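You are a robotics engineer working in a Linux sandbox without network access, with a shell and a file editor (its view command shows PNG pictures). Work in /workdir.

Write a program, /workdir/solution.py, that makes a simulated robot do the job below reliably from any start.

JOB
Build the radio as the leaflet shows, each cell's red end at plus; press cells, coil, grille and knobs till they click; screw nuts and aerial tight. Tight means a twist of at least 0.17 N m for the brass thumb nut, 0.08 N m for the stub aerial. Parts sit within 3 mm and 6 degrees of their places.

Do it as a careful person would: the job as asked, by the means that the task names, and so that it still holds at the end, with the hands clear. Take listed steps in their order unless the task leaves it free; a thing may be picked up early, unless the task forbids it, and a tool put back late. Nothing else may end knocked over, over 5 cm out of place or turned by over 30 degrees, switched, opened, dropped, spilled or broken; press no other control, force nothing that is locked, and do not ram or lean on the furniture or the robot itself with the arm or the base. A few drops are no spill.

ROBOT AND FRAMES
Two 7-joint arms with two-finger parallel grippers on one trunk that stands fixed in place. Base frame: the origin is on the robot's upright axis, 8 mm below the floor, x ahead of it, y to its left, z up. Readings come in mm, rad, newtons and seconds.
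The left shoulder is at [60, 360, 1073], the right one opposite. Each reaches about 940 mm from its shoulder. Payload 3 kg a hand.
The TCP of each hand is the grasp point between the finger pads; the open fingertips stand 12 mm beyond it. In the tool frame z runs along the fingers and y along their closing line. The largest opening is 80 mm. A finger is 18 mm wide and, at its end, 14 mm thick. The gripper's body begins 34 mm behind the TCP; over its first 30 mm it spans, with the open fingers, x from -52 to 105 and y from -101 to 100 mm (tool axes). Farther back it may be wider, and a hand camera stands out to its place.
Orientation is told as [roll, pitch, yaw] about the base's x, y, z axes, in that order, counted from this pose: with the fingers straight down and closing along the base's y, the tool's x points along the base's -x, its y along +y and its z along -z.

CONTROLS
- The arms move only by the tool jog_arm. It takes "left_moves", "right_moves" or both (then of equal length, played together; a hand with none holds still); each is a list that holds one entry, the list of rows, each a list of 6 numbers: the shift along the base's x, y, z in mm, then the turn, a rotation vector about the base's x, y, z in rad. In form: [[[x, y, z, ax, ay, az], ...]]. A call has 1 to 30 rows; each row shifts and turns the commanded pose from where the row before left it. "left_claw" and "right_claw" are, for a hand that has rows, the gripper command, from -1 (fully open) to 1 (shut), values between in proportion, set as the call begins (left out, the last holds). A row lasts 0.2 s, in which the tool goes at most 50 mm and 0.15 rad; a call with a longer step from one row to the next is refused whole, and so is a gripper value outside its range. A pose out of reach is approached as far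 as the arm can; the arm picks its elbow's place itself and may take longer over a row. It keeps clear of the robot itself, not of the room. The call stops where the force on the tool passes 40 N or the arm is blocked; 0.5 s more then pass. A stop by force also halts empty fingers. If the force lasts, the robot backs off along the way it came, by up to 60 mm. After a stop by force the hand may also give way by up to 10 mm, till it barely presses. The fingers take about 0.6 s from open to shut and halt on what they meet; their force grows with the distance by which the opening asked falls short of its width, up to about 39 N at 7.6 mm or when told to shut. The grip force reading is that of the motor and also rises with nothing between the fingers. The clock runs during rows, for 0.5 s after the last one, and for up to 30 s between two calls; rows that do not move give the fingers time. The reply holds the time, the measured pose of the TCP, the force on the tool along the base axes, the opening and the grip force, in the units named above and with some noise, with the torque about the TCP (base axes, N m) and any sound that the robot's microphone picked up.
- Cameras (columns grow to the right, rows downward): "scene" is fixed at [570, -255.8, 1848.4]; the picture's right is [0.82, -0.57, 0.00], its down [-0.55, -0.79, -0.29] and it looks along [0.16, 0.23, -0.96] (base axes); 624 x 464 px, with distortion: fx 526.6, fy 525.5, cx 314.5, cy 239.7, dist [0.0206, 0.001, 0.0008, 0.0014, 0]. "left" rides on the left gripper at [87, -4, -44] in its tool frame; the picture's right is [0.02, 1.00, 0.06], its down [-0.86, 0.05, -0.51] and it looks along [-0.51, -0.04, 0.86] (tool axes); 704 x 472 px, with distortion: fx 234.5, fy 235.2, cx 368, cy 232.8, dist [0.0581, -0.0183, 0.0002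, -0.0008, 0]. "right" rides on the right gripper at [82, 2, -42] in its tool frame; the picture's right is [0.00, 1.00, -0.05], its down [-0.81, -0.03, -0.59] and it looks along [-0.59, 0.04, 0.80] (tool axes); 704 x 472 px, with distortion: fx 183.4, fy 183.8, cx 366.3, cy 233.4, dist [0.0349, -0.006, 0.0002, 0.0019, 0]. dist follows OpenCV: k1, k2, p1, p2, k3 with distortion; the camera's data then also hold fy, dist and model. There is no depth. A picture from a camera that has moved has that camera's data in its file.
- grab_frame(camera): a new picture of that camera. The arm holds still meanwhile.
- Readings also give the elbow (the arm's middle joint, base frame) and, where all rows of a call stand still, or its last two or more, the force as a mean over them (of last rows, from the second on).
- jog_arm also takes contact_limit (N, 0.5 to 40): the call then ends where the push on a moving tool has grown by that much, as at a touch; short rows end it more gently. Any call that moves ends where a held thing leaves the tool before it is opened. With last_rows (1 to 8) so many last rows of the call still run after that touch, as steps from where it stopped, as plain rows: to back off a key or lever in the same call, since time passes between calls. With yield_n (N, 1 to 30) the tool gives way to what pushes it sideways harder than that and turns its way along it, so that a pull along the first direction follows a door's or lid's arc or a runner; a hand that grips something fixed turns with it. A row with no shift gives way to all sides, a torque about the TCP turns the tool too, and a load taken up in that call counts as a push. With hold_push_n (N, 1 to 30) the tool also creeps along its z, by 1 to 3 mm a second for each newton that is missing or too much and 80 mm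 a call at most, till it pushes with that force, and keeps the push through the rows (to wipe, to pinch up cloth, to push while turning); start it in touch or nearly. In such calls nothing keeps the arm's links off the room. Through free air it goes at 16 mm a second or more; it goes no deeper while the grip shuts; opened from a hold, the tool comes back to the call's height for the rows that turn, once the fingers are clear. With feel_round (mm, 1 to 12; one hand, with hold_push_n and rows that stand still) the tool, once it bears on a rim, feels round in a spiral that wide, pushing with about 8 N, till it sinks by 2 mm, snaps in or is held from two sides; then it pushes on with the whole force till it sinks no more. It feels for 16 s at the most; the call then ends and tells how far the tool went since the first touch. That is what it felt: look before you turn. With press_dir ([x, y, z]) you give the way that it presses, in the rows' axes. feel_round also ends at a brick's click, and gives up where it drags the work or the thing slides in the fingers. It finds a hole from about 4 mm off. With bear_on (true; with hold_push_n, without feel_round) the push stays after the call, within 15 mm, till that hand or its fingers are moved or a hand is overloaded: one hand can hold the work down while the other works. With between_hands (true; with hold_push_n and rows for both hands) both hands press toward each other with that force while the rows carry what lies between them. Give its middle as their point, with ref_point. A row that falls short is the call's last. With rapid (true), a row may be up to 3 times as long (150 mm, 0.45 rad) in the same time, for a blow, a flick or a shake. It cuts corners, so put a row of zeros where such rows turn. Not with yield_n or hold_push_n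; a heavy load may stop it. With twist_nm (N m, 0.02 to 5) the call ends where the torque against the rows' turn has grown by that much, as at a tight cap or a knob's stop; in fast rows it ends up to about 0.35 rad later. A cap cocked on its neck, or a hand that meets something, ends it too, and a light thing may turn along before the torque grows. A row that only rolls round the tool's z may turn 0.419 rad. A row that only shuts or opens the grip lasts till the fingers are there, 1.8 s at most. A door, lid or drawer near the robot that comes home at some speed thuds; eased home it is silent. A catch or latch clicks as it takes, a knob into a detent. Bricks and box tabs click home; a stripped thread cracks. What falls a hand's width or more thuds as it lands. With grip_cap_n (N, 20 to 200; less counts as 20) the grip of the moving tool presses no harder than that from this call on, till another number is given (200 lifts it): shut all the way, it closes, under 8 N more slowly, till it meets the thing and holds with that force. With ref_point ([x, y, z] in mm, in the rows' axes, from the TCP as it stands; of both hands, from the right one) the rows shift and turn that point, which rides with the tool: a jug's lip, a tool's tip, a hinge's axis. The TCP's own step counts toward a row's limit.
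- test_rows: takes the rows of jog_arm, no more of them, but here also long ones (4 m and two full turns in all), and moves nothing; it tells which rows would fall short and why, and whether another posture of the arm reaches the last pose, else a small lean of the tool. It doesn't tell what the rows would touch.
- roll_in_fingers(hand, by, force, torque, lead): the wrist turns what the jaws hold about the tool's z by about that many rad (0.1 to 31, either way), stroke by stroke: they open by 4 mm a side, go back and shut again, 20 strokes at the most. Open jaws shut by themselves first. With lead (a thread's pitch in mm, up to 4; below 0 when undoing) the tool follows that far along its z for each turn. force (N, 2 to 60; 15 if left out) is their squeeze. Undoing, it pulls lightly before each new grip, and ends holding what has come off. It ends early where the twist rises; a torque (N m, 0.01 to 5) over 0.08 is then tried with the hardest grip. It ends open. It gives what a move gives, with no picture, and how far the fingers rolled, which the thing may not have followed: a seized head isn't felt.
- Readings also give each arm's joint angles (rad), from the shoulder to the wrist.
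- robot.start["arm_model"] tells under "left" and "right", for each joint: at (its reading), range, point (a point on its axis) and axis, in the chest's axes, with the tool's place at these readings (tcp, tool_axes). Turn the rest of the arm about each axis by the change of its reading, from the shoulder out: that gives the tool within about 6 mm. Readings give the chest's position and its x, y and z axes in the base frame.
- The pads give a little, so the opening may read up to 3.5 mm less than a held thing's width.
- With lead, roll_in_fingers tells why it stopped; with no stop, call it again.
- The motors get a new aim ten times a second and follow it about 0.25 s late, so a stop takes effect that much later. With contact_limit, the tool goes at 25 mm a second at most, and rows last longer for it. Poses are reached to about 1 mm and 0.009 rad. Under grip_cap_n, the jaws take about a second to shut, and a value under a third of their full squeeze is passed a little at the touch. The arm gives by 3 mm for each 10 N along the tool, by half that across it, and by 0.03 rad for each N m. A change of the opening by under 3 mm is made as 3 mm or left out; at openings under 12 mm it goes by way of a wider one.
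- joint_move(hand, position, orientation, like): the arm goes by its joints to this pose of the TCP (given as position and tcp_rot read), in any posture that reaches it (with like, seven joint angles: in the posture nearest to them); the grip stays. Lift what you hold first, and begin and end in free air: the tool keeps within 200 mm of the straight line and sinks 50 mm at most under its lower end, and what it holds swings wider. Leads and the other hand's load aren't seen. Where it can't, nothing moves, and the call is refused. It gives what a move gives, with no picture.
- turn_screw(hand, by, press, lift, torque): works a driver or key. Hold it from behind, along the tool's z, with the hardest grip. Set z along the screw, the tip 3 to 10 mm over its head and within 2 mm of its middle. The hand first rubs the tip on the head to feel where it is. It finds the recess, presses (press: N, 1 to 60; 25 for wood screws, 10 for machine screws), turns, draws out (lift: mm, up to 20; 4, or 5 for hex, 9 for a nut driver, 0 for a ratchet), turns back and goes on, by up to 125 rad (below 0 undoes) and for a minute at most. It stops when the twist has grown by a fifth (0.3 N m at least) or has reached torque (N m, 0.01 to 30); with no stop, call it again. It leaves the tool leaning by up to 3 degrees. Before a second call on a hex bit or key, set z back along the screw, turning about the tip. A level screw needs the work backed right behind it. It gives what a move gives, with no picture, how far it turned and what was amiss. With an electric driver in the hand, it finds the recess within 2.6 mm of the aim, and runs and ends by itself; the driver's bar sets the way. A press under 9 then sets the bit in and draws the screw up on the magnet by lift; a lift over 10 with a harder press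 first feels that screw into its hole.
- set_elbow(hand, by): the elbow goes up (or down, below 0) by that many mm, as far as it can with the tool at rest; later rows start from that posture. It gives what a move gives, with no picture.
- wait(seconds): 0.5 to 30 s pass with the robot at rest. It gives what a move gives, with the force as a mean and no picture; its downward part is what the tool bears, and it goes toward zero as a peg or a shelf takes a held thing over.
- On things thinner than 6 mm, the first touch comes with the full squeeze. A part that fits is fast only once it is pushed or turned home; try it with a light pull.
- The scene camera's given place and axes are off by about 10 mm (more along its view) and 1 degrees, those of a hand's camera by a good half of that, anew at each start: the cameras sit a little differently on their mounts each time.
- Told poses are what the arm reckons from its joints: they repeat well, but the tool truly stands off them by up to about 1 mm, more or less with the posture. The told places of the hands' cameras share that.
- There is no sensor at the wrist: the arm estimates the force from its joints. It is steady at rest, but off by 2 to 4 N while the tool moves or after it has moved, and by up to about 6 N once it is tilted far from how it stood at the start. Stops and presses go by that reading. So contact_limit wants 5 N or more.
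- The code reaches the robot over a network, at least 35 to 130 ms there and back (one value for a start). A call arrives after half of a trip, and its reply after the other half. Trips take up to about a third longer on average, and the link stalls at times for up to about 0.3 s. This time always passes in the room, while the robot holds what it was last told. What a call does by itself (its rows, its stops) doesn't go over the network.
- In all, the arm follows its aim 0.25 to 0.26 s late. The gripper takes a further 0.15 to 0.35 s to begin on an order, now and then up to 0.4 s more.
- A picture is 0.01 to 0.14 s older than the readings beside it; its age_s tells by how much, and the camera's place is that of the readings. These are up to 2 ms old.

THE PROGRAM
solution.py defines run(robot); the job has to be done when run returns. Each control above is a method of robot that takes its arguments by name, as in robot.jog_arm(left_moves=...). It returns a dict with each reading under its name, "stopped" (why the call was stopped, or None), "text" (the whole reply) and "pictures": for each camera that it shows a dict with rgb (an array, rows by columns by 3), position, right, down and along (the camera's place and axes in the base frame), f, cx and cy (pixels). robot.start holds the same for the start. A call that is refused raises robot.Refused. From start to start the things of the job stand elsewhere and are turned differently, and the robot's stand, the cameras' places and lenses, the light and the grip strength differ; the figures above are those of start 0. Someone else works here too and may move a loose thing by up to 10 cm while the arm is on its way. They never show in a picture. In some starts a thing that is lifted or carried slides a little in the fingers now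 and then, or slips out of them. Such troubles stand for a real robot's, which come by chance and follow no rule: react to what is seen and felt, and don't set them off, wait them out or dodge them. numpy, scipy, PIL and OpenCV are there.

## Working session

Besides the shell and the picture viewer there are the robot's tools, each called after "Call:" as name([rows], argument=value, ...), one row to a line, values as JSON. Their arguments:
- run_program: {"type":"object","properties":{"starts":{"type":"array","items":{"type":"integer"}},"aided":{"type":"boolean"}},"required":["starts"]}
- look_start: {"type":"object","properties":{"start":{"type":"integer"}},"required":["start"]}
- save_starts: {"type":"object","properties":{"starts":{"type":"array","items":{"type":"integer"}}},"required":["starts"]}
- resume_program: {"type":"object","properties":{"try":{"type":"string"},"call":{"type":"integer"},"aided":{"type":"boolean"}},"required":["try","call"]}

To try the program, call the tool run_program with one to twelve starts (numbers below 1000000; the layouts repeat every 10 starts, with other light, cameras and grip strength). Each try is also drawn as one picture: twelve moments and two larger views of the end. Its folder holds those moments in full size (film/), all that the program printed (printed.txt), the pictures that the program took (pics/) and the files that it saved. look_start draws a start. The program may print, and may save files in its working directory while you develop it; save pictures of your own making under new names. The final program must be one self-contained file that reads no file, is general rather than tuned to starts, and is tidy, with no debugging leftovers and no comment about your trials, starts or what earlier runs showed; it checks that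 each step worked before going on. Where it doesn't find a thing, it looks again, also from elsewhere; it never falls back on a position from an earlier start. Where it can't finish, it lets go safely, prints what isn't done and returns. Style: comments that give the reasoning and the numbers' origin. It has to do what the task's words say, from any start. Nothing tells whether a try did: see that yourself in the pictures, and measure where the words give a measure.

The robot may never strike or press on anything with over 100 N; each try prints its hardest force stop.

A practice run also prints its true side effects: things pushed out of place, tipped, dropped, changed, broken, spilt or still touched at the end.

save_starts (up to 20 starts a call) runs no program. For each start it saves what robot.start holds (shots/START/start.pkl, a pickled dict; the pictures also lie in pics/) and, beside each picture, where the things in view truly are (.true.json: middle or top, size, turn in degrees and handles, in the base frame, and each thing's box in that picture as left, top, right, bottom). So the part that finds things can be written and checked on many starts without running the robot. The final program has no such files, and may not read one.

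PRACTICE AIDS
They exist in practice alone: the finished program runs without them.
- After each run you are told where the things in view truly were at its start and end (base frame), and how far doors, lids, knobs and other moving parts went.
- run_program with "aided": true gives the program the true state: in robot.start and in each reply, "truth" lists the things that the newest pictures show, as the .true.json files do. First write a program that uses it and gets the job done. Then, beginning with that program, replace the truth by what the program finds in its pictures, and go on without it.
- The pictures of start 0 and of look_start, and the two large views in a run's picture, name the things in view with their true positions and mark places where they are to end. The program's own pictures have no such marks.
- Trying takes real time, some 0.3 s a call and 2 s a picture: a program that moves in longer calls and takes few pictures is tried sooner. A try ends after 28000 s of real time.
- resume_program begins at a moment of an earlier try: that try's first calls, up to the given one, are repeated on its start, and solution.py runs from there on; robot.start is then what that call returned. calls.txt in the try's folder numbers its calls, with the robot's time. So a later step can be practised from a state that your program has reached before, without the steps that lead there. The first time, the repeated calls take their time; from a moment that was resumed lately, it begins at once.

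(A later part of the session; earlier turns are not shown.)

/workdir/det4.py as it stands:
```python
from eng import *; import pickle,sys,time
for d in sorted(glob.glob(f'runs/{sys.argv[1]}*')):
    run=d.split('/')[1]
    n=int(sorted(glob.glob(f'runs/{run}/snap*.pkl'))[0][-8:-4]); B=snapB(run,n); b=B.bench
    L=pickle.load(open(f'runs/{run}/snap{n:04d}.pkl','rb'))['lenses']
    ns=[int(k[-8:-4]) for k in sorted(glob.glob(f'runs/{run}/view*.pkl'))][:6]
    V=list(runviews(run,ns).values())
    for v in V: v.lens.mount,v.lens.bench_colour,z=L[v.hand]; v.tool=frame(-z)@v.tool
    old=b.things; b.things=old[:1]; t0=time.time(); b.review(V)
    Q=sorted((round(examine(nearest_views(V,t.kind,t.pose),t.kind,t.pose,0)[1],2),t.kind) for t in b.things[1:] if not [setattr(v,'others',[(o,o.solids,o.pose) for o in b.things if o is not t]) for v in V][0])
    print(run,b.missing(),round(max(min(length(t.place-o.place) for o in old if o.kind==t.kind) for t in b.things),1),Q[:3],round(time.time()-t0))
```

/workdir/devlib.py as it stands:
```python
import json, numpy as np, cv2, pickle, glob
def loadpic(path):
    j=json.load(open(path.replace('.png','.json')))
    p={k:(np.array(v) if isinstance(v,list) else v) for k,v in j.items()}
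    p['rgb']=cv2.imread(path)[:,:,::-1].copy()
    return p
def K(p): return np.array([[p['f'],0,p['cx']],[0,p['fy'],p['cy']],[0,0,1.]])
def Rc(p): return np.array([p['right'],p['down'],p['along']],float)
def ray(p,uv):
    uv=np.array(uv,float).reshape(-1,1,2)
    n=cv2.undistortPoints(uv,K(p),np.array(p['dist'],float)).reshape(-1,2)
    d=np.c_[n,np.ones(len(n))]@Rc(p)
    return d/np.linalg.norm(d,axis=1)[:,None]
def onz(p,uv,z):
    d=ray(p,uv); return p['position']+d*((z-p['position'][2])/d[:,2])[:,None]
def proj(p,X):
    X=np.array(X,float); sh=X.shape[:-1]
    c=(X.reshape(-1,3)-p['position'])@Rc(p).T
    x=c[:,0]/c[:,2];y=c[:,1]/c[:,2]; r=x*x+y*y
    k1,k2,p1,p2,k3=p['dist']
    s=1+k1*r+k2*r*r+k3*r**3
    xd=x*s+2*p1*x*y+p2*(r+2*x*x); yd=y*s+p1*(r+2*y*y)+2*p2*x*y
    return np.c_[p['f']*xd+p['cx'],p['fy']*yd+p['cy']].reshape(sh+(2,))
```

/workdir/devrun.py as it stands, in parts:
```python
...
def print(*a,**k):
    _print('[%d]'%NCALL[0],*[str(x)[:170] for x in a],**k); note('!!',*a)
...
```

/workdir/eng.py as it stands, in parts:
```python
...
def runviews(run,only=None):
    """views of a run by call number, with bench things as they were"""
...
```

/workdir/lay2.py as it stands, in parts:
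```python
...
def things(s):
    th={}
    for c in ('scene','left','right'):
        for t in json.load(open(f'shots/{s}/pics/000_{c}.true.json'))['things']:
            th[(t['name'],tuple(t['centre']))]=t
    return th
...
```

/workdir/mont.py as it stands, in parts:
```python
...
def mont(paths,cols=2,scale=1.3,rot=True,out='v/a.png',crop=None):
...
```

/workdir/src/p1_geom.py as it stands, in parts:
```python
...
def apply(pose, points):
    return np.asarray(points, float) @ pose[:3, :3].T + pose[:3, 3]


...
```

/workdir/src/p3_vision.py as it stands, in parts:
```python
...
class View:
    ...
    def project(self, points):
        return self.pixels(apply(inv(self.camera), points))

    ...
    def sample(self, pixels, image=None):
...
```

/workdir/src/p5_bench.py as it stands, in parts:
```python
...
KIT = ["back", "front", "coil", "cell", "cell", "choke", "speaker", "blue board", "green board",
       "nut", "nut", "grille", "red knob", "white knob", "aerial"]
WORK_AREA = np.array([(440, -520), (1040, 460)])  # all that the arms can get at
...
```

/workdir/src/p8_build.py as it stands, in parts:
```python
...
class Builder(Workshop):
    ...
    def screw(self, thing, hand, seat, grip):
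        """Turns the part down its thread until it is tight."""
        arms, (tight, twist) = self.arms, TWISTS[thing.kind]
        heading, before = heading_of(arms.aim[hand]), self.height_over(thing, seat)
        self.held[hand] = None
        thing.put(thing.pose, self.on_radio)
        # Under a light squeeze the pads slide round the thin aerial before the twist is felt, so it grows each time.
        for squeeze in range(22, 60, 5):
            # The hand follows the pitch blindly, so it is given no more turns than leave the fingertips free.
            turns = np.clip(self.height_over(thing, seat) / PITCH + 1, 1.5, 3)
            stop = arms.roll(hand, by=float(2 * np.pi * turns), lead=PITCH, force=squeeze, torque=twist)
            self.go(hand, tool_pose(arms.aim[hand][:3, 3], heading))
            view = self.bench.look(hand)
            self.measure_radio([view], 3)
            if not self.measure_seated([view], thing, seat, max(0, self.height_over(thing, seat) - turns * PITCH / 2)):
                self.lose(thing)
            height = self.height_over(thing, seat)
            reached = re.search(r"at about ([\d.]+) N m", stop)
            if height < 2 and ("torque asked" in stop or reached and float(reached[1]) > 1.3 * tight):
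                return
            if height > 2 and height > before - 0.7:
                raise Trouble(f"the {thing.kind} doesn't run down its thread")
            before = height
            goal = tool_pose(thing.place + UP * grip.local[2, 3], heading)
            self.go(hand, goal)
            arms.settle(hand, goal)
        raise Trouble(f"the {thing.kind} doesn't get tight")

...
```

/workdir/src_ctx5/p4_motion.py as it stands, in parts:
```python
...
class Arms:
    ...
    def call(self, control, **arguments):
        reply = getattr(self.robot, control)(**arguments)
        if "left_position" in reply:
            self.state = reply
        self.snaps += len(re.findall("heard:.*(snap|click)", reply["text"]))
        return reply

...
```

Call:
run_program(starts=[3,4,5,6,7,9])

```text
start 3: the program ran to its end; ended at 1464 s after 770 calls; force stops 0; side effects: none; picture: runs/023_start3/film.png
truly, at the start (base frame, mm): radio back shell middle [669.0, 46.0, 764.0], turned -90.0 degrees; red choke middle [729.0, -127.0, 749.0], turned 85.0 degrees; round radio speaker middle [776.0, 247.0, 750.0], turned -75.0 degrees; blue radio board middle [767.0, 341.0, 760.0], turned -93.0 degrees; green radio board middle [890.0, 303.0, 760.0], turned -67.0 degrees; radio front shell middle [846.0, -239.0, 757.0], turned -82.0 degrees; copper aerial coil middle [684.0, 348.0, 743.0], turned 101.0 degrees; purple laptop cell middle [556.0, 332.0, 744.0], turned -86.0 degrees; purple laptop cell middle [565.0, 135.0, 744.0], turned 80.0 degrees; brass thumb nut middle [810.0, -52.0, 743.0], turned -110.0 degrees; brass thumb nut middle [627.0, -225.0, 743.0], turned -41.0 degrees; black speaker grille middle [817.0, 184.0, 743.0],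 turned -64.0 degrees; red radio knob middle [634.0, -152.0, 744.0], turned -97.0 degrees; white radio knob middle [670.0, 250.0, 744.0], turned -95.0 degrees; stub aerial middle [632.0, -297.0, 770.0], turned -121.0 degrees; porcelain lamp holder middle [697.0, 588.0, 750.0], turned -142.0 degrees
truly, at the end (base frame, mm): radio back shell middle [670.0, 45.0, 764.0], turned -91.0 degrees; radio front shell middle [670.0, 46.0, 773.0], turned -91.0 degrees; brass thumb nut middle [721.0, -57.0, 788.0], turned -131.0 degrees; brass thumb nut middle [618.0, 148.0, 788.0], turned -29.0 degrees; black speaker grille middle [671.0, 108.0, 785.0], turned -95.0 degrees; red radio knob middle [634.0, 34.0, 790.0], turned -83.0 degrees; white radio knob middle [633.0, -33.0, 790.0], turned -113.0 degrees; stub aerial middle [721.0, 145.0, 817.0], turned -88.0 degrees; round silver motor middle [633.0, -593.0, 762.0], turned -147.0 degrees; teal block battery middle [681.0, -522.0, 759.0], turned -20.0 degrees; porcelain lamp holder middle [697.0, 588.0, 750.0], turned -142.0 degrees; white phone charger middle [746.0, -537.0, 749.0], turned -71.0 degrees; tall blue capacitor middle [814.0, -576.0, 756.0], turned -64.0 degrees; white pocket tray middle [810.0, -761.0, 746.0], turned -87.0 degrees; brown switch dome middle [884.0, 572.0, 748.0], turned -137.0 degrees; blue marker middle [855.0, -499.0, 745.0], turned -9.0 degrees
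[160] Trying again: the left arm was stopped: stopped in row 1 (left hand): the held thing left the tool; the commanded pose is now the measured one.
[208] Trying again: the left arm was stopped: stopped in row 20 (left hand): the held thing left the tool; the commanded pose is now the measured one.
[267] Trying again: the cell isn't where it was.
[770] The radio is built.

start 4: the program ran to its end; ended at 1220 s after 634 calls; force stops 0; side effects: none; picture: runs/023_start4/film.png
truly, at the start (base frame, mm): radio back shell middle [771.0, -98.0, 761.0], turned -83.0 degrees; red choke middle [617.0, -169.0, 747.0], turned 42.0 degrees; round radio speaker middle [807.0, 117.0, 748.0], turned -90.0 degrees; blue radio board middle [903.0, 231.0, 758.0], turned -74.0 degrees; green radio board middle [763.0, 229.0, 758.0], turned -123.0 degrees; radio front shell middle [853.0, -377.0, 755.0], turned -92.0 degrees; copper aerial coil middle [677.0, 230.0, 741.0], turned -114.0 degrees; purple laptop cell middle [696.0, 117.0, 742.0], turned 84.0 degrees; purple laptop cell middle [609.0, 154.0, 742.0], turned 88.0 degrees; brass thumb nut middle [613.0, -218.0, 741.0], turned -81.0 degrees; brass thumb nut middle [635.0, -278.0, 741.0], turned -86.0 degrees; black speaker grille middle [894.0, 141.0, 741.0], turned -99.0 degrees; red radio knob middle [735.0, 63.0, 742.0], turned -100.0 degrees; white radio knob middle [727.0, -332.0, 742.0], turned -104.0 degrees; stub aerial middle [613.0, -330.0, 768.0], turned -108.0 degrees; porcelain lamp holder middle [794.0, 454.0, 748.0], turned -52.0 degrees
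truly, at the end (base frame, mm): radio back shell middle [676.0, -61.0, 761.0], turned -84.0 degrees; blue radio board middle [642.0, -78.0, 766.0], turned -84.0 degrees; radio front shell middle [677.0, -62.0, 771.0], turned -84.0 degrees; brass thumb nut middle [613.0, 34.0, 785.0], turned -53.0 degrees; brass thumb nut middle [739.0, -157.0, 785.0], turned -78.0 degrees; black speaker grille middle [670.0, 0.0, 783.0], turned -107.0 degrees; red radio knob middle [642.0, -78.0, 788.0], turned -119.0 degrees; white radio knob middle [649.0, -143.0, 788.0], turned -98.0 degrees; stub aerial middle [715.0, 43.0, 815.0], turned -68.0 degrees; round silver motor middle [622.0, -616.0, 760.0], turned -149.0 degrees; teal block battery middle [665.0, -560.0, 757.0], turned -101.0 degrees; white phone charger middle [709.0, -637.0, 747.0], turned -79.0 degrees; porcelain lamp holder middle [762.0, 583.0, 748.0], turned -70.0 degrees; green screwdriver middle [814.0, -535.0, 745.0], turned 7.0 degrees; tall blue capacitor middle [814.0, -677.0, 754.0], turned -89.0 degrees; porcelain lamp holder middle [794.0, 454.0, 748.0], turned -52.0 degrees
[634] The radio is built.

start 5: the program ran to its end; ended at 1547 s after 782 calls; force stops 0; side effects: none; picture: runs/023_start5/film.png
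truly, at the start (base frame, mm): radio back shell middle [729.0, -70.0, 753.0], turned -87.0 degrees; red choke middle [726.0, -253.0, 739.0], turned 141.0 degrees; round radio speaker middle [869.0, 49.0, 740.0], turned -84.0 degrees; blue radio board middle [758.0, 221.0, 750.0], turned -44.0 degrees; green radio board middle [841.0, 244.0, 750.0], turned -95.0 degrees; radio front shell middle [922.0, -328.0, 747.0], turned -80.0 degrees; copper aerial coil middle [607.0, -324.0, 733.0], turned 15.0 degrees; purple laptop cell middle [604.0, 183.0, 734.0], turned -126.0 degrees; purple laptop cell middle [670.0, 212.0, 734.0], turned -83.0 degrees; brass thumb nut middle [587.0, -151.0, 733.0], turned -96.0 degrees; brass thumb nut middle [636.0, 87.0, 733.0], turned -105.0 degrees; black speaker grille middle [890.0, 154.0, 733.0], turned -93.0 degrees; red radio knob middle [742.0, 89.0, 734.0], turned -52.0 degrees; white radio knob middle [643.0, -219.0, 734.0], turned -110.0 degrees; stub aerial middle [739.0, -405.0, 760.0], turned -95.0 degrees; porcelain lamp holder middle [814.0, 488.0, 740.0], turned -58.0 degrees
truly, at the end (base frame, mm): radio back shell middle [687.0, -61.0, 753.0], turned -89.0 degrees; blue radio board middle [651.0, -73.0, 758.0], turned -89.0 degrees; radio front shell middle [687.0, -60.0, 763.0], turned -89.0 degrees; brass thumb nut middle [634.0, 41.0, 777.0], turned -25.0 degrees; brass thumb nut middle [740.0, -162.0, 777.0], turned -141.0 degrees; black speaker grille middle [687.0, 2.0, 775.0], turned -107.0 degrees; red radio knob middle [651.0, -73.0, 780.0], turned -37.0 degrees; white radio knob middle [652.0, -139.0, 780.0], turned -125.0 degrees; stub aerial middle [736.0, 40.0, 807.0], turned -60.0 degrees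; round silver motor middle [626.0, -680.0, 752.0], turned -82.0 degrees; teal block battery middle [697.0, -521.0, 749.0], turned -53.0 degrees; white phone charger middle [764.0, -681.0, 739.0], turned -56.0 degrees; green screwdriver middle [803.0, -545.0, 737.0], turned 48.0 degrees; tall blue capacitor middle [814.0, -647.0, 746.0], turned -84.0 degrees; porcelain lamp holder middle [814.0, 488.0, 740.0], turned -58.0 degrees; black lamp collar middle [898.0, 612.0, 740.0], turned -82.0 degrees
[158] Trying again: the left arm was stopped: stopped in row 4 (left hand): the held thing left the tool; the commanded pose is now the measured one.
[199] Trying again: the cell isn't where it was.
[323] Trying again: the left arm was stopped: stopped in row 4 (left hand): the held thing left the tool; the commanded pose is now the measured one.
[782] The radio is built.

start 6: the program ran to its end; ended at 1446 s after 729 calls; force stops 0; side effects: none; picture: runs/023_start6/film.png
truly, at the start (base frame, mm): radio back shell middle [659.0, -7.0, 764.0], turned -76.0 degrees; red choke middle [529.0, -186.0, 749.0], turned -61.0 degrees; round radio speaker middle [752.0, 199.0, 750.0], turned -90.0 degrees; blue radio board middle [915.0, 137.0, 760.0], turned -99.0 degrees; green radio board middle [720.0, 322.0, 760.0], turned -79.0 degrees; radio front shell middle [770.0, -268.0, 757.0], turned -73.0 degrees; copper aerial coil middle [554.0, 246.0, 743.0], turned 76.0 degrees; purple laptop cell middle [670.0, 270.0, 744.0], turned 111.0 degrees; purple laptop cell middle [589.0, 180.0, 744.0], turned -97.0 degrees; brass thumb nut middle [573.0, -69.0, 743.0], turned -120.0 degrees; brass thumb nut middle [518.0, -239.0, 743.0], turned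 -70.0 degrees; black speaker grille middle [836.0, 71.0, 743.0], turned -90.0 degrees; red radio knob middle [526.0, 33.0, 744.0], turned -83.0 degrees; white radio knob middle [638.0, -212.0, 744.0], turned -119.0 degrees; stub aerial middle [644.0, -308.0, 770.0], turned -114.0 degrees; teal block battery middle [615.0, -504.0, 759.0], turned -56.0 degrees
truly, at the end (base frame, mm): radio back shell middle [656.0, -8.0, 764.0], turned -76.0 degrees; blue radio board middle [624.0, -29.0, 768.0], turned -76.0 degrees; radio front shell middle [656.0, -8.0, 773.0], turned -76.0 degrees; brass thumb nut middle [731.0, -94.0, 788.0], turned 117.0 degrees; brass thumb nut middle [580.0, 78.0, 788.0], turned -46.0 degrees; black speaker grille middle [640.0, 52.0, 785.0], turned -121.0 degrees; red radio knob middle [624.0, -29.0, 790.0], turned -159.0 degrees; white radio knob middle [640.0, -92.0, 790.0], turned -105.0 degrees; stub aerial middle [679.0, 101.0, 817.0], turned -82.0 degrees; round silver motor middle [542.0, -571.0, 762.0], turned -148.0 degrees; white phone charger middle [651.0, -584.0, 749.0], turned -79.0 degrees; teal block battery middle [615.0, -504.0, 759.0], turned -56.0 degrees; tall blue capacitor middle [713.0, -623.0, 756.0], turned -70.0 degrees; porcelain lamp holder middle [730.0, 573.0, 750.0], turned -144.0 degrees; dark red scent bottle middle [773.0, -635.0, 769.0], turned -103.0 degrees; green screwdriver middle [747.0, -460.0, 747.0], turned 36.0 degrees
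[118] Trying again: the left arm was stopped: stopped in row 8 (left hand): the held thing left the tool; the commanded pose is now the measured one.
[423] Trying again: the right arm was stopped: stopped in row 2 (right hand): the held thing left the tool; the commanded pose is now the measured one.
[508] Trying again: the nut isn't where it was.
[729] The radio is built.

start 7: the program ran to its end; ended at 1383 s after 711 calls; force stops 0; side effects: none; picture: runs/023_start7/film.png
truly, at the start (base frame, mm): radio back shell middle [804.0, -55.0, 761.0], turned -82.0 degrees; red choke middle [656.0, -88.0, 746.0], turned -106.0 degrees; round radio speaker middle [742.0, 112.0, 747.0], turned -69.0 degrees; blue radio board middle [776.0, 261.0, 757.0], turned -68.0 degrees; green radio board middle [904.0, 241.0, 757.0], turned -80.0 degrees; radio front shell middle [874.0, -351.0, 754.0], turned -105.0 degrees; copper aerial coil middle [662.0, -188.0, 740.0], turned 177.0 degrees; purple laptop cell middle [616.0, 131.0, 741.0], turned -93.0 degrees; purple laptop cell middle [653.0, 232.0, 741.0], turned -22.0 degrees; brass thumb nut middle [636.0, -256.0, 740.0], turned -62.0 degrees; brass thumb nut middle [686.0, 126.0, 740.0], turned -105.0 degrees; black speaker grille middle [854.0, 126.0, 740.0], turned -102.0 degrees; red radio knob middle [761.0, -258.0, 741.0], turned -95.0 degrees; white radio knob middle [670.0, 44.0, 741.0], turned -91.0 degrees; stub aerial middle [710.0, -328.0, 767.0], turned -133.0 degrees; teal block battery middle [709.0, -549.0, 756.0], turned -121.0 degrees
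truly, at the end (base frame, mm): radio back shell middle [697.0, -75.0, 761.0], turned -80.0 degrees; round radio speaker middle [687.0, -14.0, 759.0], turned -59.0 degrees; blue radio board middle [664.0, -93.0, 765.0], turned -80.0 degrees; green radio board middle [675.0, -158.0, 765.0], turned -81.0 degrees; radio front shell middle [698.0, -75.0, 770.0], turned -80.0 degrees; brass thumb nut middle [765.0, -167.0, 785.0], turned -88.0 degrees; brass thumb nut middle [629.0, 17.0, 785.0], turned -120.0 degrees; black speaker grille middle [687.0, -13.0, 782.0], turned -122.0 degrees; red radio knob middle [664.0, -93.0, 787.0], turned -56.0 degrees; white radio knob middle [675.0, -158.0, 787.0], turned -111.0 degrees; stub aerial middle [730.0, 32.0, 814.0], turned -105.0 degrees; round silver motor middle [678.0, -651.0, 759.0], turned -61.0 degrees; teal block battery middle [709.0, -549.0, 756.0], turned -121.0 degrees; porcelain lamp holder middle [723.0, 529.0, 747.0], turned -137.0 degrees; white phone charger middle [833.0, -607.0, 746.0], turned -92.0 degrees; green screwdriver middle [889.0, -520.0, 744.0], turned 6.0 degrees
[711] The radio is built.

start 9: the program ran to its end; ended at 1280 s after 603 calls; force stops 0; side effects: none; picture: runs/023_start9/film.png
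truly, at the start (base frame, mm): radio back shell middle [725.0, 78.0, 765.0], turned -102.0 degrees; red choke middle [602.0, -75.0, 750.0], turned -79.0 degrees; round radio speaker middle [781.0, 242.0, 751.0], turned -101.0 degrees; blue radio board middle [928.0, 292.0, 761.0], turned 63.0 degrees; green radio board middle [844.0, 351.0, 761.0], turned 87.0 degrees; radio front shell middle [857.0, -258.0, 758.0], turned -109.0 degrees; copper aerial coil middle [605.0, 85.0, 744.0], turned -84.0 degrees; purple laptop cell middle [549.0, 342.0, 745.0], turned -91.0 degrees; purple laptop cell middle [653.0, 316.0, 745.0], turned -33.0 degrees; brass thumb nut middle [579.0, -147.0, 744.0], turned -91.0 degrees; brass thumb nut middle [666.0, -210.0, 744.0], turned -85.0 degrees; black speaker grille middle [861.0, 200.0, 744.0], turned -62.0 degrees; red radio knob middle [637.0, -177.0, 745.0], turned -79.0 degrees; white radio knob middle [705.0, 254.0, 745.0], turned -116.0 degrees; stub aerial middle [693.0, -268.0, 771.0], turned -51.0 degrees; green screwdriver middle [854.0, -421.0, 748.0], turned 6.0 degrees
truly, at the end (base frame, mm): radio back shell middle [702.0, 62.0, 765.0], turned -102.0 degrees; radio front shell middle [702.0, 62.0, 774.0], turned -102.0 degrees; brass thumb nut middle [672.0, 172.0, 789.0], turned -72.0 degrees; brass thumb nut middle [732.0, -49.0, 789.0], turned -128.0 degrees; black speaker grille middle [714.0, 123.0, 786.0], turned 52.0 degrees; red radio knob middle [665.0, 58.0, 791.0], turned -61.0 degrees; white radio knob middle [651.0, -7.0, 791.0], turned -128.0 degrees; stub aerial middle [771.0, 150.0, 818.0], turned -31.0 degrees; round silver motor middle [642.0, -587.0, 763.0], turned -95.0 degrees; teal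 block battery middle [687.0, -515.0, 760.0], turned -125.0 degrees; white phone charger middle [740.0, -582.0, 750.0], turned -85.0 degrees; porcelain lamp holder middle [739.0, 641.0, 751.0], turned -45.0 degrees; porcelain lamp holder middle [736.0, 729.0, 751.0], turned -111.0 degrees; black lamp collar middle [807.0, 678.0, 751.0], turned -119.0 degrees; tall blue capacitor middle [883.0, -582.0, 757.0], turned -114.0 degrees; white pocket tray middle [829.0, -753.0, 747.0], turned -86.0 degrees
[603] The radio is built.
```

```bash
cd /workdir && cp -r src src_023 && cat > chk.py <<'E'
from eng import *; from mont import mont; import sys
ims=[]
for d in sorted(glob.glob(f'runs/{sys.argv[1]}*')):
    run=d.split('/')[1]; L=open(d+'/log.txt').read()
    m=re.findall(r'# \[(\d+)\] take front',L)
    stops=[]; 
    for part in re.split(r'STEP ',L)[1:]:
        k=part.split(' cpu')[0]
        if k in('nut','aerial'):
            r=re.findall(r'rolled: ([\d.]+)(.*)',part)
            stops.append(k[0]+':'+'+'.join('%.0f%s'%(float(a),'T' if 'torque asked' in b else 'S'+b.split('about ')[1][:4] if 'about' in b else '?' if 'stopped' in b else '') for a,b in r))
        elif k in ('coil','cell','grille','red knob','white knob'): stops.append(k[:2]+str(len(re.findall('heard:.*(snap|click)',part))))
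    print(run,' '.join(stops),set(re.findall(r'heard: ([^|\n]*)',L)))
    if m:
        ns=[int(k[-8:-4]) for k in sorted(glob.glob(d+'/view*.pkl'))]; n=max(k for k in ns if k<=int(m[-1]))
        v=runviews(run,[n])[n]; b=v.things[0]
        g=np.stack(np.meshgrid(np.arange(-135,135,.7),np.arange(85,-85,-.7),[20]),-1)[:,:,0]
        im=np.clip(v.sample(v.project(apply(b.pose,g)))[...,::-1]*1.4,0,255).astype(np.uint8).copy()
        cv2.putText(im,run[9:],(3,16),0,.6,(0,255,255),2); ims.append(im)
mont(ims,3,1,rot=False)
E
timeout 200 python3 chk.py 023
```

```text
023_start3 co1 ce1 ce0 ce0 ce0 ce1 n:18+18+1T n:18+19+1T gr1 re1 wh1 a:19+0T {'snap'}
023_start4 co1 ce1 ce1 n:19+18T n:19+18T gr1 re1 wh1 a:18+0T {'snap'}
023_start5 co1 ce1 ce0 ce0 ce1 n:18+18+0T n:18+18+1T gr1 re1 wh1 a:18+3T {'snap'}
023_start6 co1 ce1 ce0 ce1 n:19+19+0T n: n:18 n:9+9+1T gr1 re1 wh1 a:18+1T {'snap', 'snap '}
023_start7 co1 ce1 ce1 n:19+19+1T n:18+18+0T gr1 re1 wh1 a:18+3T {'snap'}
023_start9 co1 ce1 ce1 n:19+18T n:18+18+1T gr1 re1 wh1 a:9+8T {'snap', 'snap '}
```

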